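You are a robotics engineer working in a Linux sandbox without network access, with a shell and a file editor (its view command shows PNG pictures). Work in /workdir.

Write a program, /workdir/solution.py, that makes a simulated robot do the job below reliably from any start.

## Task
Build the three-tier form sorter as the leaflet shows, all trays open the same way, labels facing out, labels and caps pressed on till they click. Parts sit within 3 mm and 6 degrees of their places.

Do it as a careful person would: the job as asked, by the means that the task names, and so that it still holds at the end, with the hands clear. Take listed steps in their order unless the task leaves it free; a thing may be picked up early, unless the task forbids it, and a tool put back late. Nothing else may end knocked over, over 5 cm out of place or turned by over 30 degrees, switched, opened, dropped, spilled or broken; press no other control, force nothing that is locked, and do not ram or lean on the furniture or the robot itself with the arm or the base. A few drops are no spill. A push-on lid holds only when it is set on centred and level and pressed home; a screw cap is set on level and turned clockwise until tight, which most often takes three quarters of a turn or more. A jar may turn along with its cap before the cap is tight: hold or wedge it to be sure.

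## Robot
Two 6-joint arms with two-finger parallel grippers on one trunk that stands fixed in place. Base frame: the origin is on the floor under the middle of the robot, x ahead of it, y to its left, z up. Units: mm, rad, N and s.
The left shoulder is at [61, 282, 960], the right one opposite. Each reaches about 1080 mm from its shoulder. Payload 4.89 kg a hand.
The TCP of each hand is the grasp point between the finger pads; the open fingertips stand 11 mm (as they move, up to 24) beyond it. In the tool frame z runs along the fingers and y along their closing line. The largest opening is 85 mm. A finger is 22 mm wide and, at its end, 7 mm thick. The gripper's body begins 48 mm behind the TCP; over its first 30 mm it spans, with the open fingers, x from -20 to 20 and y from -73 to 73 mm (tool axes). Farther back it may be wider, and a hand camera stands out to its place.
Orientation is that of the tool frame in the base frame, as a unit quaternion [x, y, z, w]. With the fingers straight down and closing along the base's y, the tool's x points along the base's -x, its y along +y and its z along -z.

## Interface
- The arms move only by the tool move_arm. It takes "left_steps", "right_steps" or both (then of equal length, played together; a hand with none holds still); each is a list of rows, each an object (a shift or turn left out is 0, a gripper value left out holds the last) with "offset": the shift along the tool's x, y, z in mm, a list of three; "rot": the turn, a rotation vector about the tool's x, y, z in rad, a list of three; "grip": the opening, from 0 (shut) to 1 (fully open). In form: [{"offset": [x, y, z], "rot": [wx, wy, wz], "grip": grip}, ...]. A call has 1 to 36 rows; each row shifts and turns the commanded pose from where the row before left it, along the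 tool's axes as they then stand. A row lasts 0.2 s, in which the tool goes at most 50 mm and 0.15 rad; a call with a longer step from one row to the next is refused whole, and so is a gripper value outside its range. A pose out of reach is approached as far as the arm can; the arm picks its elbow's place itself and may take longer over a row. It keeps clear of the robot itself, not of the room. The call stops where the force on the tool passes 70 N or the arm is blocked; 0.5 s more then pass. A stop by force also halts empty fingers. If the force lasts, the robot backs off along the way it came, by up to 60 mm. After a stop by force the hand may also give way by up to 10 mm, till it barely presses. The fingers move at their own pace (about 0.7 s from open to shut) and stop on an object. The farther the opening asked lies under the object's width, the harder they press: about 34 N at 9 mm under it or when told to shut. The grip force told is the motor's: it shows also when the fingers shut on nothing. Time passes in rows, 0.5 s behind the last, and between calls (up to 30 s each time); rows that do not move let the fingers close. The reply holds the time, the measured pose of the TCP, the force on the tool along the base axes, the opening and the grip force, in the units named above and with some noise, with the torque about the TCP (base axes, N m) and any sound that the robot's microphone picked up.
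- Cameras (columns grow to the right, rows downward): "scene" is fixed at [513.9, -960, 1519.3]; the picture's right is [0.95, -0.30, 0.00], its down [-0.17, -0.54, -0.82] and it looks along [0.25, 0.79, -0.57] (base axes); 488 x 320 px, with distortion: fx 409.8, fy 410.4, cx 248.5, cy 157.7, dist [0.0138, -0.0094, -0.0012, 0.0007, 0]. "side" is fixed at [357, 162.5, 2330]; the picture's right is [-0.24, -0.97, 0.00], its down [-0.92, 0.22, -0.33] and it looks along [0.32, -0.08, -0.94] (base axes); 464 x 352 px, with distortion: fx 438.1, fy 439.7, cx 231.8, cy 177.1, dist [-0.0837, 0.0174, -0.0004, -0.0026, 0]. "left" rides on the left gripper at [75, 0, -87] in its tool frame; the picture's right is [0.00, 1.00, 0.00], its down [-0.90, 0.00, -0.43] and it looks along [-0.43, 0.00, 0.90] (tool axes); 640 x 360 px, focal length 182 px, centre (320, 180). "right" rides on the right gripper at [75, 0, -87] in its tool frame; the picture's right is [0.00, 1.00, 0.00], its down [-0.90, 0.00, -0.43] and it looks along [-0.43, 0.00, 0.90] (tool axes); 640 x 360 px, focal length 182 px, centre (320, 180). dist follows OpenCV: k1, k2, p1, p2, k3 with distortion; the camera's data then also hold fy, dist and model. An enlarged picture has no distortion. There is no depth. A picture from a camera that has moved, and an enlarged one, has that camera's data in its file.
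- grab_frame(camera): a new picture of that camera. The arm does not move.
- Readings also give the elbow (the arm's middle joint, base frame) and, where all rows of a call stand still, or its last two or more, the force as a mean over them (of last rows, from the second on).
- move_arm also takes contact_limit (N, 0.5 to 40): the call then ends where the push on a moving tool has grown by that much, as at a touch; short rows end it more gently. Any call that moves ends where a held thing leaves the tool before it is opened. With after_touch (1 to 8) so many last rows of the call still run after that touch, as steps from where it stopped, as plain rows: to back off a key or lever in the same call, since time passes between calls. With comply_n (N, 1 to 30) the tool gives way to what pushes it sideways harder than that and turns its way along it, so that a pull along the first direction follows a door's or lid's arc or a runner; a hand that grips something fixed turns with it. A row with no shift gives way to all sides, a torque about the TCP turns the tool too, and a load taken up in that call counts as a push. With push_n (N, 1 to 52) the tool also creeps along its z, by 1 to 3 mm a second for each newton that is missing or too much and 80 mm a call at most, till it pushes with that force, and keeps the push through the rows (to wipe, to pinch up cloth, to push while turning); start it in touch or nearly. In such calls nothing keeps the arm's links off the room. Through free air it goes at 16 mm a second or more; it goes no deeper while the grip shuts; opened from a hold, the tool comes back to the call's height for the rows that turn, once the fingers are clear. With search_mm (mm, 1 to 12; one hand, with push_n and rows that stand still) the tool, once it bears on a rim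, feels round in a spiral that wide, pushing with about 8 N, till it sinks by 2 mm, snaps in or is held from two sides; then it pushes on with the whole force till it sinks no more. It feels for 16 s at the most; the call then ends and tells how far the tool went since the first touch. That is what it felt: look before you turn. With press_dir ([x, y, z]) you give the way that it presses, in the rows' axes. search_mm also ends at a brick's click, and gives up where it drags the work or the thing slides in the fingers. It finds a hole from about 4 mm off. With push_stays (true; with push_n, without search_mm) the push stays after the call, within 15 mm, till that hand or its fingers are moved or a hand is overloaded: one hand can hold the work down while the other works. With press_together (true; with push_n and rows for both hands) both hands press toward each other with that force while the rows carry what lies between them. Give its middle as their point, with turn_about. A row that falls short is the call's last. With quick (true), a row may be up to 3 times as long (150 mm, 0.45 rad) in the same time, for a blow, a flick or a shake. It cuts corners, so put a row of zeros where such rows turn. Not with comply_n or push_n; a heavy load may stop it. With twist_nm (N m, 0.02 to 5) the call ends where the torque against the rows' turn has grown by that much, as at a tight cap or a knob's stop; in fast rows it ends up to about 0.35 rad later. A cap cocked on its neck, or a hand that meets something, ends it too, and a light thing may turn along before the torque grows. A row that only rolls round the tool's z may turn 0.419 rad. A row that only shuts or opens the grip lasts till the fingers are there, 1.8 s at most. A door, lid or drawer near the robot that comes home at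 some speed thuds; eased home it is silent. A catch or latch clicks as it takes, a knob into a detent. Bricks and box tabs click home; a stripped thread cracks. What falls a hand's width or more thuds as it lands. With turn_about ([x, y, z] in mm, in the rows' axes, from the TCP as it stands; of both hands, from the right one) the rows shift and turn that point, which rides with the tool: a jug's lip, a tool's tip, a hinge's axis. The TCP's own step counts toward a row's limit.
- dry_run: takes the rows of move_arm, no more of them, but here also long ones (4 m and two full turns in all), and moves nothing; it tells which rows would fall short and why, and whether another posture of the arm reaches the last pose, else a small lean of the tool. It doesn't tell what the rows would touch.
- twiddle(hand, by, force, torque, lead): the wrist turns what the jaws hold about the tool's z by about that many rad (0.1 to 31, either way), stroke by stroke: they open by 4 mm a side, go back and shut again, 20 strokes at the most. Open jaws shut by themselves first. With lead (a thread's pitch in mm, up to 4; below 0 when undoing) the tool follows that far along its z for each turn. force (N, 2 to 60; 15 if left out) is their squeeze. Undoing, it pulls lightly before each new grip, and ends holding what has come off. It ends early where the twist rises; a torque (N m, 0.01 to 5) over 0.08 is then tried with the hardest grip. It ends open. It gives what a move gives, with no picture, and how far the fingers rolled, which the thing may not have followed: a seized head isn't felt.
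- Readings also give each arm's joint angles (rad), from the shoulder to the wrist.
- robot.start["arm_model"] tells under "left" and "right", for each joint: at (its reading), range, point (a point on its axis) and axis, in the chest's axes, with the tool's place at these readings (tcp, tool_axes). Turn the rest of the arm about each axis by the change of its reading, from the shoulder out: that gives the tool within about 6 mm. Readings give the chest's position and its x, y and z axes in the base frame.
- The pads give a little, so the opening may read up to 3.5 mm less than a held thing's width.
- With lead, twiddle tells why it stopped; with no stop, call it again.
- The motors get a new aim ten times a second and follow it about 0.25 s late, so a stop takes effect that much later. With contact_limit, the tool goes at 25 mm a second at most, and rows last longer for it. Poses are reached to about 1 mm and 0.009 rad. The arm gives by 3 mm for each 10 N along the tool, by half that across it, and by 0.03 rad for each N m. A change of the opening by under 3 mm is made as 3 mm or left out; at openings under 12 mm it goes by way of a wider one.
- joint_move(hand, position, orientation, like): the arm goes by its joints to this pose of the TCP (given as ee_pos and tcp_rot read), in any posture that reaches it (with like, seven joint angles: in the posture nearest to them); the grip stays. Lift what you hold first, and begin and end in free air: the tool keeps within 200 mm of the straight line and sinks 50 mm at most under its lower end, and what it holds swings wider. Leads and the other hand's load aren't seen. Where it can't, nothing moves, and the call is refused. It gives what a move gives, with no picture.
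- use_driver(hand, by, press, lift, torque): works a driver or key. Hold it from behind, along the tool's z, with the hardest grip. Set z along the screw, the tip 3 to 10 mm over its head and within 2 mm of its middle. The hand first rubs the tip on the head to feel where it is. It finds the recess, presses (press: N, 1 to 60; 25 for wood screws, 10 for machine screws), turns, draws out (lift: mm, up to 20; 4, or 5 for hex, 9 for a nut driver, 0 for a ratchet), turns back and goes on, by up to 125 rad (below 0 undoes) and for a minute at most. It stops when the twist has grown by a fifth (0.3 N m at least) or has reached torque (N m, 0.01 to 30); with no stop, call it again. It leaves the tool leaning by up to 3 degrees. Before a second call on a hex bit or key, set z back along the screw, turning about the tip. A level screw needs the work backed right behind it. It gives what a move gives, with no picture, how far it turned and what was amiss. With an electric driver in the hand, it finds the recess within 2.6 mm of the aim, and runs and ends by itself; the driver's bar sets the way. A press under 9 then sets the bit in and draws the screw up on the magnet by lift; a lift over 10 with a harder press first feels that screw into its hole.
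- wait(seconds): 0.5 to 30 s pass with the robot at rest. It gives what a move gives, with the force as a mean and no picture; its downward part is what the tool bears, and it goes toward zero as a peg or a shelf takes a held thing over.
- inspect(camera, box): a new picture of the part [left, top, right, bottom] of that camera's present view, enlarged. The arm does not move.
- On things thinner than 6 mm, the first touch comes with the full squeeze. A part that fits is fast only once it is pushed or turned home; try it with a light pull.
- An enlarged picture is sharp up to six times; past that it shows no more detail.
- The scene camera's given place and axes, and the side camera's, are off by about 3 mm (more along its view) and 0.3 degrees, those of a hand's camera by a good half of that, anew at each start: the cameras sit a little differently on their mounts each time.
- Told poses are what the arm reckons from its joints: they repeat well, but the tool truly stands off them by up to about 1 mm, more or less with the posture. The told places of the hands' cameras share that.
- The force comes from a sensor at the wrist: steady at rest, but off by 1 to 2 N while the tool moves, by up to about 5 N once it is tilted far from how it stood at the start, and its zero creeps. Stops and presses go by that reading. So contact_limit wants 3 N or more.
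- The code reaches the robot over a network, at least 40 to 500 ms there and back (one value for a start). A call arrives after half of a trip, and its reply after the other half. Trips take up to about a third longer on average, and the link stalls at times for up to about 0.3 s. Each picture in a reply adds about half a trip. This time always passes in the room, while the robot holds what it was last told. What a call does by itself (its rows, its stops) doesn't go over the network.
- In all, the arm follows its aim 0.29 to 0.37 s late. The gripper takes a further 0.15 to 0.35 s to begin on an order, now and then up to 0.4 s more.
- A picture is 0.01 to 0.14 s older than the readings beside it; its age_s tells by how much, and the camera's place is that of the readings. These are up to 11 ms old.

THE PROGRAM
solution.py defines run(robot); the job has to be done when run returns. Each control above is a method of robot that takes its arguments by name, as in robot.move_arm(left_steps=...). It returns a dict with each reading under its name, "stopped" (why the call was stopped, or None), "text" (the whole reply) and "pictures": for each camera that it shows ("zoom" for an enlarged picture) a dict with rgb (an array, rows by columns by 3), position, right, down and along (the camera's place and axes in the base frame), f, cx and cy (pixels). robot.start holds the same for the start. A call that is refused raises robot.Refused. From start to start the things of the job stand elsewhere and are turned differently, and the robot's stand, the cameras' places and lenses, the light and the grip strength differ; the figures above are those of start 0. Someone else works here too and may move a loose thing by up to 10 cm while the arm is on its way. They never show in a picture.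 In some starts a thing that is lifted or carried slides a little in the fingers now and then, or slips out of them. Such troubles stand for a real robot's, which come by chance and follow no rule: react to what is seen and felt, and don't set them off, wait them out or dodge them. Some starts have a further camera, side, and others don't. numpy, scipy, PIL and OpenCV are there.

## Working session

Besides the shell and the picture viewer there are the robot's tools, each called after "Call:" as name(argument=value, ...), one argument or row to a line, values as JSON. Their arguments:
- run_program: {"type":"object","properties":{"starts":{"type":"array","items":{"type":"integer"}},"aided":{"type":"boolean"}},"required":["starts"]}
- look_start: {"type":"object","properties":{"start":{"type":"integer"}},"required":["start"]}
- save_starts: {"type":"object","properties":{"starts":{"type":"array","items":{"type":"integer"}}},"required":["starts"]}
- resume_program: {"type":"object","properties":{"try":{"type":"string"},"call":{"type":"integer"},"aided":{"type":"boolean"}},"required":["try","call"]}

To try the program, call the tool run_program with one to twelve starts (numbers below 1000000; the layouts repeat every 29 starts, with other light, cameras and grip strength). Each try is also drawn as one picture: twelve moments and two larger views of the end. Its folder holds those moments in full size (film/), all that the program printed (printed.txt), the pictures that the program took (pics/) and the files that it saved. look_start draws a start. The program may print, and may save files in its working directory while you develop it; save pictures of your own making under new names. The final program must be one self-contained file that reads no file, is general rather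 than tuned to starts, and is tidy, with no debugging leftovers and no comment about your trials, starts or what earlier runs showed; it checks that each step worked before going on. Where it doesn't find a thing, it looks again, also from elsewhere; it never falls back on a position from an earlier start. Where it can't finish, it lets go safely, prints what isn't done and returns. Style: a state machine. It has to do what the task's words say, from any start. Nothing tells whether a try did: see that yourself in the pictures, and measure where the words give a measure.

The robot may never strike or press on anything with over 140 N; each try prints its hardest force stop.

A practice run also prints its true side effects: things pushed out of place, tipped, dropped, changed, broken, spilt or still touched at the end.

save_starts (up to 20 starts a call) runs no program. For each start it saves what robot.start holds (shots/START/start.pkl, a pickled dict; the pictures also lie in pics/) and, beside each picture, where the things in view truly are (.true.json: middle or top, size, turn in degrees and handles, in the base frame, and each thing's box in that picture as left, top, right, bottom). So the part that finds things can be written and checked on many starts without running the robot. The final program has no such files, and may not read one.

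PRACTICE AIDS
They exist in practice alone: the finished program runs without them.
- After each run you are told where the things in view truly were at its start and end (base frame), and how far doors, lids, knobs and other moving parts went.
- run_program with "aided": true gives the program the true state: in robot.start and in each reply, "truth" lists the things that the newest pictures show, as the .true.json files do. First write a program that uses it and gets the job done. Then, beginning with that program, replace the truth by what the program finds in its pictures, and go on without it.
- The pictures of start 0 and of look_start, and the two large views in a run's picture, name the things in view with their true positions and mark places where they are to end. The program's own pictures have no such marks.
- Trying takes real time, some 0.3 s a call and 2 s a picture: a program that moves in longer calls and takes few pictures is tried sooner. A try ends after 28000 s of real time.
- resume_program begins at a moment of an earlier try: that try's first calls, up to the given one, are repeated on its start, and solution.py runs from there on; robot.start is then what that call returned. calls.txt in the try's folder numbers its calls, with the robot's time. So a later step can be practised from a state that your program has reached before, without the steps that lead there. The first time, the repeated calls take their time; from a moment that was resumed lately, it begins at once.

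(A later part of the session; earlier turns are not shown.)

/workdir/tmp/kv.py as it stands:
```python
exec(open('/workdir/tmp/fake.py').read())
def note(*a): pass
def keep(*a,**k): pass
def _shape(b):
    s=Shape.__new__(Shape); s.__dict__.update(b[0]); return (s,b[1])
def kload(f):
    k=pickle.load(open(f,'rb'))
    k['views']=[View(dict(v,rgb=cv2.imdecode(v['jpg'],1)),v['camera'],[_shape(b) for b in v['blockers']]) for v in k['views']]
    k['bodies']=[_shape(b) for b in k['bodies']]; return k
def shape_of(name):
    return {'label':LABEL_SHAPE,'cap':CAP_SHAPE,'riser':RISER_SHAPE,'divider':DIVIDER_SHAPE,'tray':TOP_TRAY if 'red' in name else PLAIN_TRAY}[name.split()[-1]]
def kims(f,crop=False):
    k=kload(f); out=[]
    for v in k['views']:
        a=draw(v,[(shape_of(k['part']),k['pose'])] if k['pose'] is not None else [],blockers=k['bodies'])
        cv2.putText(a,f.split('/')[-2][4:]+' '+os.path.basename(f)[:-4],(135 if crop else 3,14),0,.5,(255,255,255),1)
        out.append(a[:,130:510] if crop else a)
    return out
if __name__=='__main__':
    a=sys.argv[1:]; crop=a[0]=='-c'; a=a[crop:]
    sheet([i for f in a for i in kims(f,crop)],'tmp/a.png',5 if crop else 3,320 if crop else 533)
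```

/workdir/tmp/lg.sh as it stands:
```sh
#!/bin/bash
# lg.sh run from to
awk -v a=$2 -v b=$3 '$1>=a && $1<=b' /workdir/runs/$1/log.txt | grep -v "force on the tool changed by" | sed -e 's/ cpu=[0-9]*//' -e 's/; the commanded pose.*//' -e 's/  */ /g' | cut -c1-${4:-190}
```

Call:
run_program(
  starts=[36,43,47,48,50,51,53,54,55,56,57,59],
)

```text
start 36: the program ran to its end; ended at 1231 s after 632 calls; force stops 0; side effects: none; picture: runs/029_start36/film.png
truly, at the start (base frame, mm): blue form tray middle [843.0, -8.0, 758.0], turned -88.0 degrees; riser middle [718.0, 381.0, 784.0], turned -91.0 degrees; riser middle [744.0, -414.0, 784.0], turned -86.0 degrees; riser middle [764.0, 380.0, 784.0], turned -91.0 degrees; riser middle [948.0, 378.0, 784.0], turned -91.0 degrees; green form tray middle [831.0, 229.0, 766.0], turned -91.0 degrees; riser middle [790.0, -411.0, 784.0], turned -86.0 degrees; riser middle [810.0, 380.0, 784.0], turned -91.0 degrees; riser middle [974.0, -400.0, 784.0], turned -86.0 degrees; riser middle [836.0, -408.0, 784.0], turned -86.0 degrees; red form tray middle [850.0, -257.0, 766.0], turned -86.0 degrees; divider middle [862.0, -457.0, 768.0], turned 4.0 degrees; blue label clip middle [1084.0, 366.0, 746.0], turned 25.0 degrees; green label clip middle [865.0, 461.0, 751.0], turned 177.0 degrees; red label clip middle [707.0, 426.0, 754.0], turned 25.0 degrees; corner cap middle [1013.0, 347.0, 749.0], turned 38.0 degrees
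truly, at the end (base frame, mm): blue form tray middle [842.0, -8.0, 758.0], turned -88.0 degrees; riser middle [750.0, 80.0, 872.0], turned -48.0 degrees; riser middle [757.0, -102.0, 796.0], turned -28.0 degrees; riser middle [750.0, 80.0, 796.0], turned -148.0 degrees; riser middle [930.0, 85.0, 796.0], turned 152.0 degrees; green form tray middle [843.0, -8.0, 834.0], turned -88.0 degrees; riser middle [756.0, -103.0, 872.0], turned 12.0 degrees; riser middle [929.0, 86.0, 872.0], turned 72.0 degrees; riser middle [936.0, -96.0, 796.0], turned -84.0 degrees; riser middle [936.0, -96.0, 872.0], turned 152.0 degrees; red form tray middle [843.0, -8.0, 910.0], turned -88.0 degrees; divider middle [912.0, -5.0, 916.0], turned 92.0 degrees; blue label clip middle [728.0, -12.0, 766.0], turned -88.0 degrees; green label clip middle [728.0, -12.0, 842.0], turned -88.0 degrees; red label clip middle [728.0, -13.0, 918.0], turned -88.0 degrees; corner cap middle [929.0, 86.0, 931.0], turned 111.0 degrees
Done: blue label
Done: rear left riser on the blue tray
Done: rear right riser on the blue tray
Done: front left riser on the blue tray
Done: front right riser on the blue tray
Done: green tray
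Done: green label
Done: rear left riser on the green tray
Done: rear right riser on the green tray
Done: front left riser on the green tray
Done: front right riser on the green tray
Done: red tray
Done: divider
Done: red label
Done: rear left cap on the red tray
Setback: the right arm fell short: stopped in row 11 (right hand): the held thing left the tool; the commanded pose is now the measured one
The cap has slipped out of the right hand
Done: rear right cap on the red tray
Setback: no way is found to take the front left cap on the red tray
Done: front left cap on the red tray
Done: front right cap on the red tray
The sorter is built.

start 43: the program ran to its end; ended at 1234 s after 564 calls; force stops 0; side effects: none; picture: runs/029_start43/film.png
truly, at the start (base frame, mm): blue form tray middle [818.0, 1.0, 758.0], turned -89.0 degrees; riser middle [673.0, 383.0, 784.0], turned -90.0 degrees; riser middle [681.0, -376.0, 784.0], turned -93.0 degrees; riser middle [719.0, 382.0, 784.0], turned -90.0 degrees; riser middle [903.0, 382.0, 784.0], turned -90.0 degrees; green form tray middle [788.0, 232.0, 766.0], turned -90.0 degrees; riser middle [727.0, -378.0, 784.0], turned -93.0 degrees; riser middle [765.0, 382.0, 784.0], turned -90.0 degrees; riser middle [911.0, -387.0, 784.0], turned -93.0 degrees; riser middle [773.0, -380.0, 784.0], turned -93.0 degrees; red form tray middle [803.0, -232.0, 766.0], turned -93.0 degrees; divider middle [793.0, -431.0, 768.0], turned -3.0 degrees; blue label clip middle [1068.0, 283.0, 746.0], turned -140.0 degrees; green label clip middle [637.0, 462.0, 751.0], turned 115.0 degrees; red label clip middle [732.0, 437.0, 754.0], turned 24.0 degrees; corner cap middle [956.0, 226.0, 749.0], turned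 -49.0 degrees
truly, at the end (base frame, mm): blue form tray middle [818.0, 1.0, 758.0], turned -89.0 degrees; riser middle [727.0, 89.0, 872.0], turned 152.0 degrees; riser middle [731.0, -93.0, 872.0], turned 12.0 degrees; riser middle [726.0, 89.0, 796.0], turned -89.0 degrees; riser middle [906.0, 94.0, 796.0], turned 152.0 degrees; green form tray middle [819.0, 1.0, 834.0], turned -88.0 degrees; riser middle [731.0, -93.0, 796.0], turned -29.0 degrees; riser middle [906.0, 94.0, 872.0], turned 31.0 degrees; riser middle [911.0, -88.0, 796.0], turned -69.0 degrees; riser middle [911.0, -88.0, 872.0], turned 72.0 degrees; red form tray middle [819.0, 0.0, 910.0], turned -88.0 degrees; divider middle [889.0, 1.0, 916.0], turned -88.0 degrees; blue label clip middle [703.0, -2.0, 766.0], turned -89.0 degrees; green label clip middle [704.0, -3.0, 842.0], turned -88.0 degrees; red label clip middle [704.0, -3.0, 918.0], turned -88.0 degrees; corner cap middle [732.0, -93.0, 931.0], turned -135.0 degrees
Setback: the blue label is not where it was
Done: blue label
Done: rear left riser on the blue tray
Done: rear right riser on the blue tray
Done: front left riser on the blue tray
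Done: front right riser on the blue tray
Done: green tray
Done: green label
Done: rear left riser on the green tray
Done: rear right riser on the green tray
Done: front left riser on the green tray
Done: front right riser on the green tray
Done: red tray
Done: divider
Done: red label
Done: rear left cap on the red tray
Done: rear right cap on the red tray
Done: front left cap on the red tray
Done: front right cap on the red tray
The sorter is built.

start 47: the program ran to its end; ended at 1136 s after 581 calls; force stops 0; side effects: none; picture: runs/029_start47/film.png
truly, at the start (base frame, mm): blue form tray middle [834.0, 15.0, 758.0], turned -90.0 degrees; riser middle [697.0, 399.0, 784.0], turned -90.0 degrees; riser middle [696.0, -377.0, 784.0], turned -88.0 degrees; riser middle [743.0, 399.0, 784.0], turned -90.0 degrees; riser middle [927.0, 400.0, 784.0], turned -90.0 degrees; green form tray middle [812.0, 250.0, 766.0], turned -90.0 degrees; riser middle [742.0, -375.0, 784.0], turned -88.0 degrees; riser middle [789.0, 400.0, 784.0], turned -90.0 degrees; riser middle [926.0, -368.0, 784.0], turned -88.0 degrees; riser middle [788.0, -374.0, 784.0], turned -88.0 degrees; red form tray middle [804.0, -223.0, 766.0], turned -88.0 degrees; divider middle [813.0, -423.0, 768.0], turned 2.0 degrees; blue label clip middle [1012.0, 334.0, 746.0], turned 9.0 degrees; green label clip middle [722.0, 449.0, 758.0], turned 0.0 degrees; red label clip middle [662.0, 477.0, 750.0], turned 91.0 degrees; corner cap middle [988.0, 237.0, 749.0], turned -176.0 degrees
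truly, at the end (base frame, mm): blue form tray middle [834.0, 15.0, 758.0], turned -90.0 degrees; riser middle [744.0, 105.0, 872.0], turned 171.0 degrees; riser middle [745.0, -77.0, 872.0], turned 10.0 degrees; riser middle [744.0, 105.0, 796.0], turned 110.0 degrees; riser middle [923.0, 106.0, 796.0], turned 150.0 degrees; green form tray middle [834.0, 15.0, 834.0], turned -90.0 degrees; riser middle [745.0, -77.0, 796.0], turned -30.0 degrees; riser middle [923.0, 106.0, 872.0], turned 70.0 degrees; riser middle [925.0, -76.0, 796.0], turned -69.0 degrees; riser middle [925.0, -76.0, 872.0], turned 130.0 degrees; red form tray middle [835.0, 15.0, 910.0], turned -89.0 degrees; divider middle [904.0, 15.0, 916.0], turned 91.0 degrees; blue label clip middle [719.0, 14.0, 766.0], turned -90.0 degrees; green label clip middle [719.0, 14.0, 842.0], turned -89.0 degrees; red label clip middle [720.0, 14.0, 918.0], turned -89.0 degrees; corner cap middle [746.0, -77.0, 931.0], turned -5.0 degrees
Done: blue label
Done: rear left riser on the blue tray
Done: rear right riser on the blue tray
Done: front left riser on the blue tray
Done: front right riser on the blue tray
Done: green tray
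Done: green label
Done: rear left riser on the green tray
Done: rear right riser on the green tray
Done: front left riser on the green tray
Done: front right riser on the green tray
Done: red tray
Done: divider
Setback: the red label was not gripped as meant
Done: red label
Done: rear left cap on the red tray
Done: rear right cap on the red tray
Done: front left cap on the red tray
Done: front right cap on the red tray
The sorter is built.

start 48: the program ran to its end; ended at 1072 s after 489 calls; force stops 0; side effects: none; picture: runs/029_start48/film.png
truly, at the start (base frame, mm): blue form tray middle [795.0, 63.0, 758.0], turned -85.0 degrees; riser middle [706.0, 450.0, 784.0], turned -91.0 degrees; riser middle [691.0, -333.0, 784.0], turned -90.0 degrees; riser middle [752.0, 449.0, 784.0], turned -91.0 degrees; riser middle [936.0, 446.0, 784.0], turned -91.0 degrees; green form tray middle [818.0, 298.0, 766.0], turned -91.0 degrees; riser middle [737.0, -333.0, 784.0], turned -90.0 degrees; riser middle [798.0, 448.0, 784.0], turned -91.0 degrees; riser middle [921.0, -335.0, 784.0], turned -90.0 degrees; riser middle [783.0, -334.0, 784.0], turned -90.0 degrees; red form tray middle [806.0, -184.0, 766.0], turned -90.0 degrees; divider middle [805.0, -384.0, 768.0], turned 0.0 degrees; blue label clip middle [912.0, 496.0, 758.0], turned -1.0 degrees; green label clip middle [679.0, 534.0, 752.0], turned 124.0 degrees; red label clip middle [843.0, 499.0, 754.0], turned 98.0 degrees; corner cap middle [1000.0, 460.0, 749.0], turned 34.0 degrees
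truly, at the end (base frame, mm): blue form tray middle [795.0, 63.0, 758.0], turned -85.0 degrees; riser middle [698.0, 145.0, 796.0], turned -143.0 degrees; riser middle [714.0, -36.0, 796.0], turned -105.0 degrees; riser middle [699.0, 145.0, 872.0], turned -165.0 degrees; riser middle [877.0, 162.0, 796.0], turned -25.0 degrees; green form tray middle [796.0, 63.0, 834.0], turned -85.0 degrees; riser middle [715.0, -36.0, 872.0], turned -124.0 degrees; riser middle [878.0, 161.0, 872.0], turned -145.0 degrees; riser middle [893.0, -20.0, 796.0], turned -64.0 degrees; riser middle [894.0, -20.0, 872.0], turned 135.0 degrees; red form tray middle [796.0, 62.0, 910.0], turned -85.0 degrees; divider middle [866.0, 68.0, 916.0], turned 95.0 degrees; blue label clip middle [681.0, 53.0, 766.0], turned -85.0 degrees; green label clip middle [681.0, 52.0, 842.0], turned -85.0 degrees; red label clip middle [682.0, 51.0, 918.0], turned -85.0 degrees; corner cap middle [878.0, 161.0, 931.0], turned 136.0 degrees
Done: blue label
Done: rear left riser on the blue tray
Done: rear right riser on the blue tray
Done: front left riser on the blue tray
Done: front right riser on the blue tray
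Done: green tray
Done: green label
Done: rear left riser on the green tray
Done: rear right riser on the green tray
Done: front left riser on the green tray
Done: front right riser on the green tray
Done: red tray
Done: divider
Done: red label
Done: rear left cap on the red tray
Done: rear right cap on the red tray
Done: front left cap on the red tray
Done: front right cap on the red tray
The sorter is built.

start 50: the program ran to its end; ended at 1134 s after 571 calls; force stops 0; side effects: none; picture: runs/029_start50/film.png
truly, at the start (base frame, mm): blue form tray middle [854.0, -9.0, 758.0], turned -93.0 degrees; riser middle [750.0, 375.0, 784.0], turned -93.0 degrees; riser middle [707.0, -394.0, 784.0], turned -93.0 degrees; riser middle [796.0, 372.0, 784.0], turned -93.0 degrees; riser middle [980.0, 362.0, 784.0], turned -93.0 degrees; green form tray middle [856.0, 218.0, 766.0], turned -93.0 degrees; riser middle [753.0, -397.0, 784.0], turned -93.0 degrees; riser middle [842.0, 369.0, 784.0], turned -93.0 degrees; riser middle [936.0, -407.0, 784.0], turned -93.0 degrees; riser middle [798.0, -399.0, 784.0], turned -93.0 degrees; red form tray middle [830.0, -251.0, 766.0], turned -93.0 degrees; divider middle [819.0, -451.0, 768.0], turned -3.0 degrees; blue label clip middle [957.0, 413.0, 758.0], turned -3.0 degrees; green label clip middle [733.0, 449.0, 754.0], turned -114.0 degrees; red label clip middle [793.0, 432.0, 754.0], turned 162.0 degrees; corner cap middle [1039.0, 253.0, 749.0], turned -157.0 degrees
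truly, at the end (base frame, mm): blue form tray middle [853.0, -9.0, 758.0], turned -93.0 degrees; riser middle [769.0, 87.0, 796.0], turned -152.0 degrees; riser middle [760.0, -95.0, 872.0], turned 27.0 degrees; riser middle [769.0, 86.0, 872.0], turned 167.0 degrees; riser middle [948.0, 77.0, 796.0], turned -172.0 degrees; green form tray middle [854.0, -9.0, 834.0], turned -93.0 degrees; riser middle [759.0, -95.0, 796.0], turned -33.0 degrees; riser middle [948.0, 77.0, 872.0], turned 67.0 degrees; riser middle [939.0, -105.0, 796.0], turned -73.0 degrees; riser middle [939.0, -104.0, 872.0], turned 127.0 degrees; red form tray middle [854.0, -9.0, 910.0], turned -93.0 degrees; divider middle [924.0, -14.0, 916.0], turned 87.0 degrees; blue label clip middle [739.0, -3.0, 766.0], turned -93.0 degrees; green label clip middle [739.0, -3.0, 842.0], turned -93.0 degrees; red label clip middle [739.0, -3.0, 918.0], turned -93.0 degrees; corner cap middle [760.0, -95.0, 931.0], turned 124.0 degrees
Done: blue label
Done: rear left riser on the blue tray
Done: rear right riser on the blue tray
Done: front left riser on the blue tray
Done: front right riser on the blue tray
Done: green tray
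Done: green label
Done: rear left riser on the green tray
Done: rear right riser on the green tray
Done: front left riser on the green tray
Done: front right riser on the green tray
Done: red tray
Done: divider
Done: red label
Done: rear left cap on the red tray
Done: rear right cap on the red tray
Done: front left cap on the red tray
Done: front right cap on the red tray
The sorter is built.

start 51: the program ran to its end; ended at 1336 s after 656 calls; force stops 0; side effects: none; picture: runs/029_start51/film.png
truly, at the start (base frame, mm): blue form tray middle [881.0, 123.0, 758.0], turned -83.0 degrees; riser middle [691.0, 503.0, 784.0], turned -86.0 degrees; riser middle [764.0, -266.0, 784.0], turned -84.0 degrees; riser middle [737.0, 506.0, 784.0], turned -86.0 degrees; riser middle [921.0, 519.0, 784.0], turned -86.0 degrees; green form tray middle [817.0, 362.0, 766.0], turned -86.0 degrees; riser middle [809.0, -262.0, 784.0], turned -84.0 degrees; riser middle [783.0, 510.0, 784.0], turned -86.0 degrees; riser middle [992.0, -242.0, 784.0], turned -84.0 degrees; riser middle [855.0, -257.0, 784.0], turned -84.0 degrees; red form tray middle [862.0, -105.0, 766.0], turned -84.0 degrees; divider middle [883.0, -304.0, 768.0], turned 6.0 degrees; blue label clip middle [1043.0, 513.0, 746.0], turned -69.0 degrees; green label clip middle [885.0, 580.0, 754.0], turned -35.0 degrees; red label clip middle [933.0, 600.0, 753.0], turned -96.0 degrees; corner cap middle [875.0, 490.0, 757.0], turned -84.0 degrees
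truly, at the end (base frame, mm): blue form tray middle [880.0, 123.0, 758.0], turned -83.0 degrees; riser middle [781.0, 203.0, 872.0], turned 176.0 degrees; riser middle [802.0, 21.0, 872.0], turned -28.0 degrees; riser middle [959.0, 223.0, 872.0], turned 77.0 degrees; riser middle [959.0, 224.0, 796.0], turned 157.0 degrees; green form tray middle [881.0, 123.0, 834.0], turned -83.0 degrees; riser middle [802.0, 22.0, 796.0], turned -24.0 degrees; riser middle [781.0, 203.0, 796.0], turned -142.0 degrees; riser middle [980.0, 43.0, 796.0], turned -5.0 degrees; riser middle [981.0, 43.0, 872.0], turned 17.0 degrees; red form tray middle [881.0, 122.0, 910.0], turned -83.0 degrees; divider middle [950.0, 130.0, 916.0], turned 97.0 degrees; blue label clip middle [766.0, 110.0, 766.0], turned -83.0 degrees; green label clip middle [767.0, 109.0, 842.0], turned -83.0 degrees; red label clip middle [767.0, 109.0, 918.0], turned -83.0 degrees; corner cap middle [960.0, 223.0, 931.0], turned 137.0 degrees
Done: blue label
Done: rear left riser on the blue tray
Done: rear right riser on the blue tray
Done: front left riser on the blue tray
Done: front right riser on the blue tray
Done: green tray
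Done: green label
Done: rear left riser on the green tray
Done: rear right riser on the green tray
Done: front left riser on the green tray
Done: front right riser on the green tray
Done: red tray
Setback: the left arm fell short: stopped in row 4 (left hand): the held thing left the tool; the commanded pose is now the measured one
The divider has slipped out of the left hand
Done: divider
Done: red label
Done: rear left cap on the red tray
Done: rear right cap on the red tray
Setback: the left arm fell short: stopped in row 18 (left hand): the held thing left the tool; the commanded pose is now the measured one
The cap has slipped out of the left hand
Done: front left cap on the red tray
Done: front right cap on the red tray
The sorter is built.

start 53: the program ran to its end; ended at 1582 s after 635 calls; force stops 0; side effects: none; picture: runs/029_start53/film.png
truly, at the start (base frame, mm): blue form tray middle [821.0, 57.0, 758.0], turned -87.0 degrees; riser middle [696.0, 431.0, 784.0], turned -88.0 degrees; riser middle [720.0, -339.0, 784.0], turned -88.0 degrees; riser middle [742.0, 432.0, 784.0], turned -88.0 degrees; riser middle [926.0, 438.0, 784.0], turned -88.0 degrees; green form tray middle [816.0, 285.0, 766.0], turned -88.0 degrees; riser middle [766.0, -337.0, 784.0], turned -88.0 degrees; riser middle [788.0, 434.0, 784.0], turned -88.0 degrees; riser middle [950.0, -331.0, 784.0], turned -88.0 degrees; riser middle [812.0, -336.0, 784.0], turned -88.0 degrees; red form tray middle [830.0, -185.0, 766.0], turned -88.0 degrees; divider middle [837.0, -385.0, 768.0], turned 2.0 degrees; blue label clip middle [1105.0, 427.0, 746.0], turned 91.0 degrees; green label clip middle [829.0, 504.0, 754.0], turned 99.0 degrees;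 red label clip middle [893.0, 522.0, 751.0], turned -167.0 degrees; corner cap middle [966.0, 430.0, 749.0], turned -148.0 degrees
truly, at the end (base frame, mm): blue form tray middle [821.0, 57.0, 758.0], turned -87.0 degrees; riser middle [715.0, 255.0, 782.0], turned -148.0 degrees; riser middle [737.0, -39.0, 796.0], turned 74.0 degrees; riser middle [727.0, 143.0, 796.0], turned -147.0 degrees; riser middle [907.0, 152.0, 796.0], turned 152.0 degrees; green form tray middle [821.0, 56.0, 834.0], turned -87.0 degrees; riser middle [727.0, 143.0, 872.0], turned -127.0 degrees; riser middle [906.0, 152.0, 872.0], turned 32.0 degrees; riser middle [916.0, -30.0, 796.0], turned -87.0 degrees; riser middle [916.0, -30.0, 872.0], turned 133.0 degrees; red form tray middle [830.0, -185.0, 766.0], turned -88.0 degrees; divider middle [837.0, -385.0, 768.0], turned 2.0 degrees; blue label clip middle [707.0, 51.0, 766.0], turned -87.0 degrees; green label clip middle [707.0, 50.0, 842.0], turned -87.0 degrees; red label clip middle [893.0, 522.0, 751.0], turned -167.0 degrees; corner cap middle [966.0, 430.0, 749.0], turned -148.0 degrees
Done: blue label
Done: rear left riser on the blue tray
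Done: rear right riser on the blue tray
Done: front left riser on the blue tray
Done: front right riser on the blue tray
Done: green tray
Done: green label
Done: rear left riser on the green tray
Done: rear right riser on the green tray
Setback: the left arm fell short: stopped in row 12 (left hand): the held thing left the tool; the commanded pose is now the measured one
The riser has slipped out of the left hand
Done: front left riser on the green tray
Not done: front right riser on the green tray, red tray, divider, red label, rear left cap on the red tray, rear right cap on the red tray, front left cap on the red tray, front right cap on the red tray

start 54: the program ran to its end; ended at 1107 s after 543 calls; force stops 0; side effects: none; picture: runs/029_start54/film.png
truly, at the start (base frame, mm): blue form tray middle [844.0, 93.0, 758.0], turned -86.0 degrees; riser middle [680.0, 455.0, 784.0], turned -79.0 degrees; riser middle [727.0, -290.0, 784.0], turned -91.0 degrees; riser middle [726.0, 464.0, 784.0], turned -79.0 degrees; riser middle [907.0, 497.0, 784.0], turned -79.0 degrees; green form tray middle [821.0, 329.0, 766.0], turned -79.0 degrees; riser middle [773.0, -290.0, 784.0], turned -91.0 degrees; riser middle [771.0, 472.0, 784.0], turned -79.0 degrees; riser middle [957.0, -293.0, 784.0], turned -91.0 degrees; riser middle [819.0, -291.0, 784.0], turned -91.0 degrees; red form tray middle [844.0, -141.0, 766.0], turned -91.0 degrees; divider middle [842.0, -341.0, 768.0], turned -1.0 degrees; blue label clip middle [1039.0, 374.0, 746.0], turned -142.0 degrees; green label clip middle [696.0, 509.0, 758.0], turned 11.0 degrees; red label clip middle [894.0, 559.0, 754.0], turned -156.0 degrees; corner cap middle [954.0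, 469.0, 749.0], turned -14.0 degrees
truly, at the end (base frame, mm): blue form tray middle [844.0, 93.0, 758.0], turned -86.0 degrees; riser middle [749.0, 178.0, 872.0], turned 154.0 degrees; riser middle [761.0, -4.0, 872.0], turned 14.0 degrees; riser middle [928.0, 190.0, 872.0], turned 34.0 degrees; riser middle [928.0, 190.0, 796.0], turned 155.0 degrees; green form tray middle [844.0, 93.0, 834.0], turned -86.0 degrees; riser middle [761.0, -4.0, 796.0], turned -26.0 degrees; riser middle [748.0, 178.0, 796.0], turned -141.0 degrees; riser middle [941.0, 9.0, 796.0], turned -65.0 degrees; riser middle [940.0, 8.0, 872.0], turned -168.0 degrees; red form tray middle [845.0, 93.0, 910.0], turned -86.0 degrees; divider middle [914.0, 97.0, 916.0], turned -86.0 degrees; blue label clip middle [730.0, 85.0, 766.0], turned -86.0 degrees; green label clip middle [730.0, 85.0, 842.0], turned -86.0 degrees; red label clip middle [730.0, 85.0, 918.0], turned -86.0 degrees; corner cap middle [749.0, 178.0, 931.0], turned -67.0 degrees
Done: blue label
Done: rear left riser on the blue tray
Done: rear right riser on the blue tray
Done: front left riser on the blue tray
Done: front right riser on the blue tray
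Done: green tray
Done: green label
Done: rear left riser on the green tray
Done: rear right riser on the green tray
Done: front left riser on the green tray
Done: front right riser on the green tray
Done: red tray
Done: divider
Done: red label
Done: rear left cap on the red tray
Done: rear right cap on the red tray
Setback: the left arm fell short: stopped in row 27 (left hand): the held thing left the tool; the commanded pose is now the measured one
The cap has slipped out of the left hand
Done: front left cap on the red tray
Done: front right cap on the red tray
The sorter is built.

start 55: the program ran to its end; ended at 1268 s after 567 calls; force stops 0; side effects: none; picture: runs/029_start55/film.png
truly, at the start (base frame, mm): blue form tray middle [829.0, 58.0, 758.0], turned -92.0 degrees; riser middle [725.0, 450.0, 784.0], turned -88.0 degrees; riser middle [738.0, -337.0, 784.0], turned -86.0 degrees; riser middle [771.0, 451.0, 784.0], turned -88.0 degrees; riser middle [955.0, 456.0, 784.0], turned -88.0 degrees; green form tray middle [844.0, 303.0, 766.0], turned -88.0 degrees; riser middle [784.0, -333.0, 784.0], turned -86.0 degrees; riser middle [817.0, 452.0, 784.0], turned -88.0 degrees; riser middle [967.0, -319.0, 784.0], turned -86.0 degrees; riser middle [829.0, -330.0, 784.0], turned -86.0 degrees; red form tray middle [841.0, -179.0, 766.0], turned -86.0 degrees; divider middle [856.0, -378.0, 768.0], turned 4.0 degrees; blue label clip middle [929.0, 505.0, 758.0], turned 2.0 degrees; green label clip middle [730.0, 516.0, 754.0], turned 110.0 degrees; red label clip middle [855.0, 531.0, 754.0], turned -120.0 degrees; corner cap middle [863.0, 453.0, 767.0], turned -178.0 degrees
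truly, at the end (base frame, mm): blue form tray middle [829.0, 58.0, 758.0], turned -92.0 degrees; riser middle [743.0, 151.0, 796.0], turned -132.0 degrees; riser middle [737.0, -30.0, 796.0], turned -12.0 degrees; riser middle [743.0, 152.0, 872.0], turned -152.0 degrees; riser middle [923.0, 146.0, 796.0], turned 148.0 degrees; green form tray middle [830.0, 58.0, 834.0], turned -92.0 degrees; riser middle [738.0, -31.0, 872.0], turned 28.0 degrees; riser middle [923.0, 146.0, 872.0], turned 49.0 degrees; riser middle [917.0, -36.0, 796.0], turned -71.0 degrees; riser middle [917.0, -36.0, 872.0], turned 149.0 degrees; red form tray middle [830.0, 57.0, 910.0], turned -92.0 degrees; divider middle [900.0, 55.0, 916.0], turned 88.0 degrees; blue label clip middle [715.0, 62.0, 766.0], turned -92.0 degrees; green label clip middle [715.0, 61.0, 842.0], turned -92.0 degrees; red label clip middle [715.0, 61.0, 918.0], turned -92.0 degrees; corner cap middle [743.0, 151.0, 931.0], turned -22.0 degrees
Done: blue label
Done: rear left riser on the blue tray
Done: rear right riser on the blue tray
Done: front left riser on the blue tray
Done: front right riser on the blue tray
Done: green tray
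Done: green label
Done: rear left riser on the green tray
Done: rear right riser on the green tray
Done: front left riser on the green tray
Done: front right riser on the green tray
Done: red tray
Done: divider
Done: red label
Setback: the left arm fell short: stopped in row 13 (left hand): the held thing left the tool; the commanded pose is now the measured one
The cap has slipped out of the left hand
Done: rear left cap on the red tray
Done: rear right cap on the red tray
Done: front left cap on the red tray
Setback: the right arm fell short: stopped in row 24 (right hand): the held thing left the tool; the commanded pose is now the measured one
The cap has slipped out of the right hand
Done: front right cap on the red tray
The sorter is built.

start 56: the program ran to its end; ended at 1150 s after 509 calls; force stops 0; side effects: none; picture: runs/029_start56/film.png
truly, at the start (base frame, mm): blue form tray middle [800.0, -13.0, 758.0], turned -95.0 degrees; riser middle [694.0, 389.0, 784.0], turned -93.0 degrees; riser middle [645.0, -390.0, 784.0], turned -93.0 degrees; riser middle [740.0, 387.0, 784.0], turned -93.0 degrees; riser middle [924.0, 377.0, 784.0], turned -93.0 degrees; green form tray middle [801.0, 233.0, 766.0], turned -93.0 degrees; riser middle [691.0, -393.0, 784.0], turned -93.0 degrees; riser middle [786.0, 384.0, 784.0], turned -93.0 degrees; riser middle [875.0, -401.0, 784.0], turned -93.0 degrees; riser middle [737.0, -395.0, 784.0], turned -93.0 degrees; red form tray middle [767.0, -246.0, 766.0], turned -93.0 degrees; divider middle [758.0, -446.0, 768.0], turned -3.0 degrees; blue label clip middle [1038.0, 295.0, 746.0], turned 26.0 degrees; green label clip middle [738.0, 459.0, 754.0], turned 83.0 degrees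; red label clip middle [874.0, 461.0, 752.0], turned -171.0 degrees; corner cap middle [868.0, 336.0, 757.0], turned -120.0 degrees
truly, at the end (base frame, mm): blue form tray middle [801.0, -13.0, 758.0], turned -95.0 degrees; riser middle [721.0, 86.0, 796.0], turned -154.0 degrees; riser middle [704.0, -95.0, 872.0], turned 5.0 degrees; riser middle [721.0, 86.0, 872.0], turned 144.0 degrees; riser middle [900.0, 69.0, 796.0], turned 144.0 degrees; green form tray middle [802.0, -13.0, 834.0], turned -95.0 degrees; riser middle [704.0, -95.0, 796.0], turned -36.0 degrees; riser middle [900.0, 69.0, 872.0], turned 45.0 degrees; riser middle [883.0, -112.0, 796.0], turned -115.0 degrees; riser middle [883.0, -112.0, 872.0], turned -156.0 degrees; red form tray middle [802.0, -13.0, 910.0], turned -95.0 degrees; divider middle [872.0, -19.0, 916.0], turned -96.0 degrees; blue label clip middle [687.0, -2.0, 766.0], turned -95.0 degrees; green label clip middle [688.0, -2.0, 842.0], turned -96.0 degrees; red label clip middle [688.0, -2.0, 918.0], turned -96.0 degrees; corner cap middle [901.0, 69.0, 931.0], turned -29.0 degrees
Done: blue label
Done: rear left riser on the blue tray
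Done: rear right riser on the blue tray
Done: front left riser on the blue tray
Done: front right riser on the blue tray
Done: green tray
Done: green label
Done: rear left riser on the green tray
Done: rear right riser on the green tray
Done: front left riser on the green tray
Done: front right riser on the green tray
Done: red tray
Done: divider
Done: red label
Done: rear left cap on the red tray
Done: rear right cap on the red tray
Done: front left cap on the red tray
Done: front right cap on the red tray
The sorter is built.

start 57: the program ran to its end; ended at 1695 s after 824 calls; force stops 0; side effects: none; picture: runs/029_start57/film.png
truly, at the start (base frame, mm): blue form tray middle [883.0, 47.0, 758.0], turned -86.0 degrees; riser middle [721.0, 422.0, 784.0], turned -86.0 degrees; riser middle [770.0, -338.0, 784.0], turned -85.0 degrees; riser middle [767.0, 425.0, 784.0], turned -86.0 degrees; riser middle [951.0, 438.0, 784.0], turned -86.0 degrees; green form tray middle [846.0, 280.0, 766.0], turned -86.0 degrees; riser middle [816.0, -334.0, 784.0], turned -85.0 degrees; riser middle [813.0, 428.0, 784.0], turned -86.0 degrees; riser middle [1000.0, -319.0, 784.0], turned -85.0 degrees; riser middle [862.0, -331.0, 784.0], turned -85.0 degrees; red form tray middle [873.0, -179.0, 766.0], turned -85.0 degrees; divider middle [889.0, -379.0, 768.0], turned 5.0 degrees; blue label clip middle [922.0, 486.0, 758.0], turned 4.0 degrees; green label clip middle [834.0, 524.0, 750.0], turned -174.0 degrees; red label clip middle [752.0, 512.0, 752.0], turned 115.0 degrees; corner cap middle [1066.0, 398.0, 749.0], turned 15.0 degrees
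truly, at the end (base frame, mm): blue form tray middle [884.0, 47.0, 758.0], turned -86.0 degrees; riser middle [789.0, 132.0, 872.0], turned 154.0 degrees; riser middle [802.0, -50.0, 872.0], turned -46.0 degrees; riser middle [968.0, 144.0, 872.0], turned 54.0 degrees; riser middle [968.0, 144.0, 796.0], turned 175.0 degrees; green form tray middle [884.0, 47.0, 834.0], turned -86.0 degrees; riser middle [802.0, -50.0, 796.0], turned -32.0 degrees; riser middle [788.0, 131.0, 796.0], turned -145.0 degrees; riser middle [980.0, -37.0, 796.0], turned -85.0 degrees; riser middle [981.0, -38.0, 872.0], turned -147.0 degrees; red form tray middle [885.0, 46.0, 910.0], turned -86.0 degrees; divider middle [954.0, 51.0, 916.0], turned -86.0 degrees; blue label clip middle [770.0, 39.0, 766.0], turned -86.0 degrees; green label clip middle [770.0, 39.0, 842.0], turned -86.0 degrees; red label clip middle [770.0, 39.0, 918.0], turned -86.0 degrees; corner cap middle [968.0, 143.0, 931.0], turned -113.0 degrees
Done: blue label
Done: rear left riser on the blue tray
Done: rear right riser on the blue tray
Done: front left riser on the blue tray
Done: front right riser on the blue tray
Done: green tray
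Setback: the green label does not go in
Done: green label
Done: rear left riser on the green tray
Done: rear right riser on the green tray
Done: front left riser on the green tray
Done: front right riser on the green tray
Done: red tray
Done: divider
Done: red label
Done: rear left cap on the red tray
Setback: the right arm fell short: stopped in row 11 (right hand): the held thing left the tool; the commanded pose is now the measured one
The cap has slipped out of the right hand
Done: rear right cap on the red tray
Done: front left cap on the red tray
Setback: no way is found to take the front right cap on the red tray
Setback: no way is found to take the front right cap on the red tray
Setback: no way is found to take the front right cap on the red tray
Setback: the cap is not where it was
Done: front right cap on the red tray
The sorter is built.

start 59: the program ran to its end; ended at 1096 s after 509 calls; force stops 0; side effects: none; picture: runs/029_start59/film.png
truly, at the start (base frame, mm): blue form tray middle [872.0, 144.0, 758.0], turned -81.0 degrees; riser middle [671.0, 504.0, 784.0], turned -83.0 degrees; riser middle [769.0, -254.0, 784.0], turned -83.0 degrees; riser middle [717.0, 510.0, 784.0], turned -83.0 degrees; riser middle [899.0, 534.0, 784.0], turned -83.0 degrees; green form tray middle [804.0, 370.0, 766.0], turned -83.0 degrees; riser middle [814.0, -249.0, 784.0], turned -83.0 degrees; riser middle [762.0, 516.0, 784.0], turned -83.0 degrees; riser middle [997.0, -228.0, 784.0], turned -83.0 degrees; riser middle [860.0, -244.0, 784.0], turned -83.0 degrees; red form tray middle [866.0, -92.0, 766.0], turned -83.0 degrees; divider middle [889.0, -291.0, 768.0], turned 7.0 degrees; blue label clip middle [996.0,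 507.0, 746.0], turned -6.0 degrees; green label clip middle [727.0, 556.0, 754.0], turned -150.0 degrees; red label clip middle [782.0, 593.0, 754.0], turned -104.0 degrees; corner cap middle [808.0, 522.0, 767.0], turned -173.0 degrees
truly, at the end (base frame, mm): blue form tray middle [872.0, 144.0, 758.0], turned -81.0 degrees; riser middle [769.0, 218.0, 872.0], turned 160.0 degrees; riser middle [799.0, 39.0, 796.0], turned 140.0 degrees; riser middle [947.0, 247.0, 872.0], turned 24.0 degrees; riser middle [947.0, 248.0, 796.0], turned 159.0 degrees; green form tray middle [873.0, 143.0, 834.0], turned -81.0 degrees; riser middle [799.0, 39.0, 872.0], turned -140.0 degrees; riser middle [769.0, 219.0, 796.0], turned 119.0 degrees; riser middle [976.0, 68.0, 796.0], turned -1.0 degrees; riser middle [976.0, 68.0, 872.0], turned -141.0 degrees; red form tray middle [873.0, 143.0, 910.0], turned -81.0 degrees; divider middle [942.0, 154.0, 916.0], turned 99.0 degrees; blue label clip middle [759.0, 125.0, 766.0], turned -81.0 degrees; green label clip middle [759.0, 125.0, 842.0], turned -81.0 degrees; red label clip middle [759.0, 125.0, 918.0], turned -81.0 degrees; corner cap middle [947.0, 248.0, 931.0], turned 149.0 degrees
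Done: blue label
Done: rear left riser on the blue tray
Done: rear right riser on the blue tray
Done: front left riser on the blue tray
Done: front right riser on the blue tray
Done: green tray
Done: green label
Done: rear left riser on the green tray
Done: rear right riser on the green tray
Done: front left riser on the green tray
Done: front right riser on the green tray
Done: red tray
Done: divider
Done: red label
Done: rear left cap on the red tray
Done: rear right cap on the red tray
Done: front left cap on the red tray
Done: front right cap on the red tray
The sorter is built.
```

```bash
cd /workdir && grep -n "SETBACK" runs/029_start{53,57,36,43,47}/log.txt | cut -c1-120; tmp/lg.sh 029_start53 255 330 200 | grep -v "at home" | head -40; ls runs/029_start53/k*search* | head -3; python3 tmp/kv.py $(ls runs/029_start53/k*search* | head -3)
```

```text
runs/029_start53/log.txt:230: 254 SETBACK the left arm fell short: stopped in row 12 (left hand): the held thing left th
runs/029_start57/log.txt:171: 188 SETBACK the green label does not go in 
runs/029_start57/log.txt:419: 463 SETBACK the right arm fell short: stopped in row 11 (right hand): the held thing left 
runs/029_start57/log.txt:532: 618 SETBACK no way is found to take the front right cap on the red tray 
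runs/029_start57/log.txt:545: 630 SETBACK no way is found to take the front right cap on the red tray 
runs/029_start57/log.txt:567: 678 SETBACK no way is found to take the front right cap on the red tray 
runs/029_start57/log.txt:615: 763 SETBACK the cap is not where it was 
runs/029_start36/log.txt:390: 440 SETBACK the right arm fell short: stopped in row 11 (right hand): the held thing left 
runs/029_start36/log.txt:427: 482 SETBACK no way is found to take the front left cap on the red tray 
runs/029_start43/log.txt:40:  38 SETBACK the blue label is not where it was 
runs/029_start47/log.txt:302: 330 SETBACK the red label was not gripped as meant 
 260 refit green tray [-0.6 0.8 -0.6] [0.0 0.0 0.002] 0.73 874 1.00
 260 refit red tray [-1.3 0.2 -0.2] [-0.0 0.0 -0.001] 0.72 1130 1.00
 260 shoved [-0.9 0.1 -0.1] 0.84 0.85 434
 260 shoved [0.3 1.0 -0.1] 0.73 0.73 452
 260 == choose t=581
 260 == search t=581
 265 by edges 1.07 [855.4 145.7 747.2] 0.74 [711.7 150.0 758.0] 0.57 [670.0 209.1 747.3]
 269 by edges 0.80 [709.4 147.7 750.1] 0.48 [669.5 210.1 745.3] 0.34 [661.5 350.0 745.2]
 273 by edges 1.54 [935.0 19.6 820.4] 1.45 [927.1 42.6 830.9] 1.29 [896.3 -18.9 818.9]
 277 by edges 1.11 [719.3 -85.5 748.8] 0.78 [602.9 124.2 753.4] 0.70 [593.7 81.3 748.0]
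 281 by edges 1.00 [835.0 142.6 746.3] 0.84 [808.6 142.3 748.3] 0.79 [856.6 145.6 750.7]
 285 by edges 1.05 [731.3 443.8 766.9] 0.93 [725.2 442.2 752.3] 0.52 [808.2 455.5 755.7]
 289 by edges 1.00 [788.4 454.7 746.6] 0.99 [900.5 460.6 758.2] 0.96 [799.0 446.3 776.5]
 293 by edges 0.88 [942.3 -64.3 745.8] 0.86 [942.1 18.8 750.9] 0.84 [962.0 -6.1 753.7]
 299 by edges 1.52 [711.0 -148.0 760.3] 1.50 [710.2 -141.1 760.6] 1.26 [711.7 -158.7 763.7]
 304 by edges 1.13 [718.2 506.4 753.7] 1.05 [729.1 507.3 755.1] 0.96 [702.5 504.4 752.5]
 309 by edges 1.12 [945.3 -224.7 749.0] 1.05 [942.3 -130.0 748.3] 1.00 [943.5 -194.6 754.3]
 314 by edges 1.52 [896.2 540.6 746.9] 1.51 [887.6 538.5 751.7] 0.99 [892.9 505.4 757.0]
 320 by edges 1.33 [837.4 -313.1 758.2] 0.91 [606.7 -256.0 743.2] 0.88 [787.7 -278.3 758.5]
 324 by edges 1.36 [849.5 -314.9 760.7] 1.14 [943.6 -216.7 753.4] 0.98 [944.0 -194.9 752.7]
 328 by edges 1.17 [609.7 -391.1 738.3] 1.05 [707.4 -547.6 749.3] 1.04 [744.3 -360.4 765.5]
runs/029_start53/k0265_search.pkl
runs/029_start53/k0269_search.pkl
runs/029_start53/k0273_search.pkl
```

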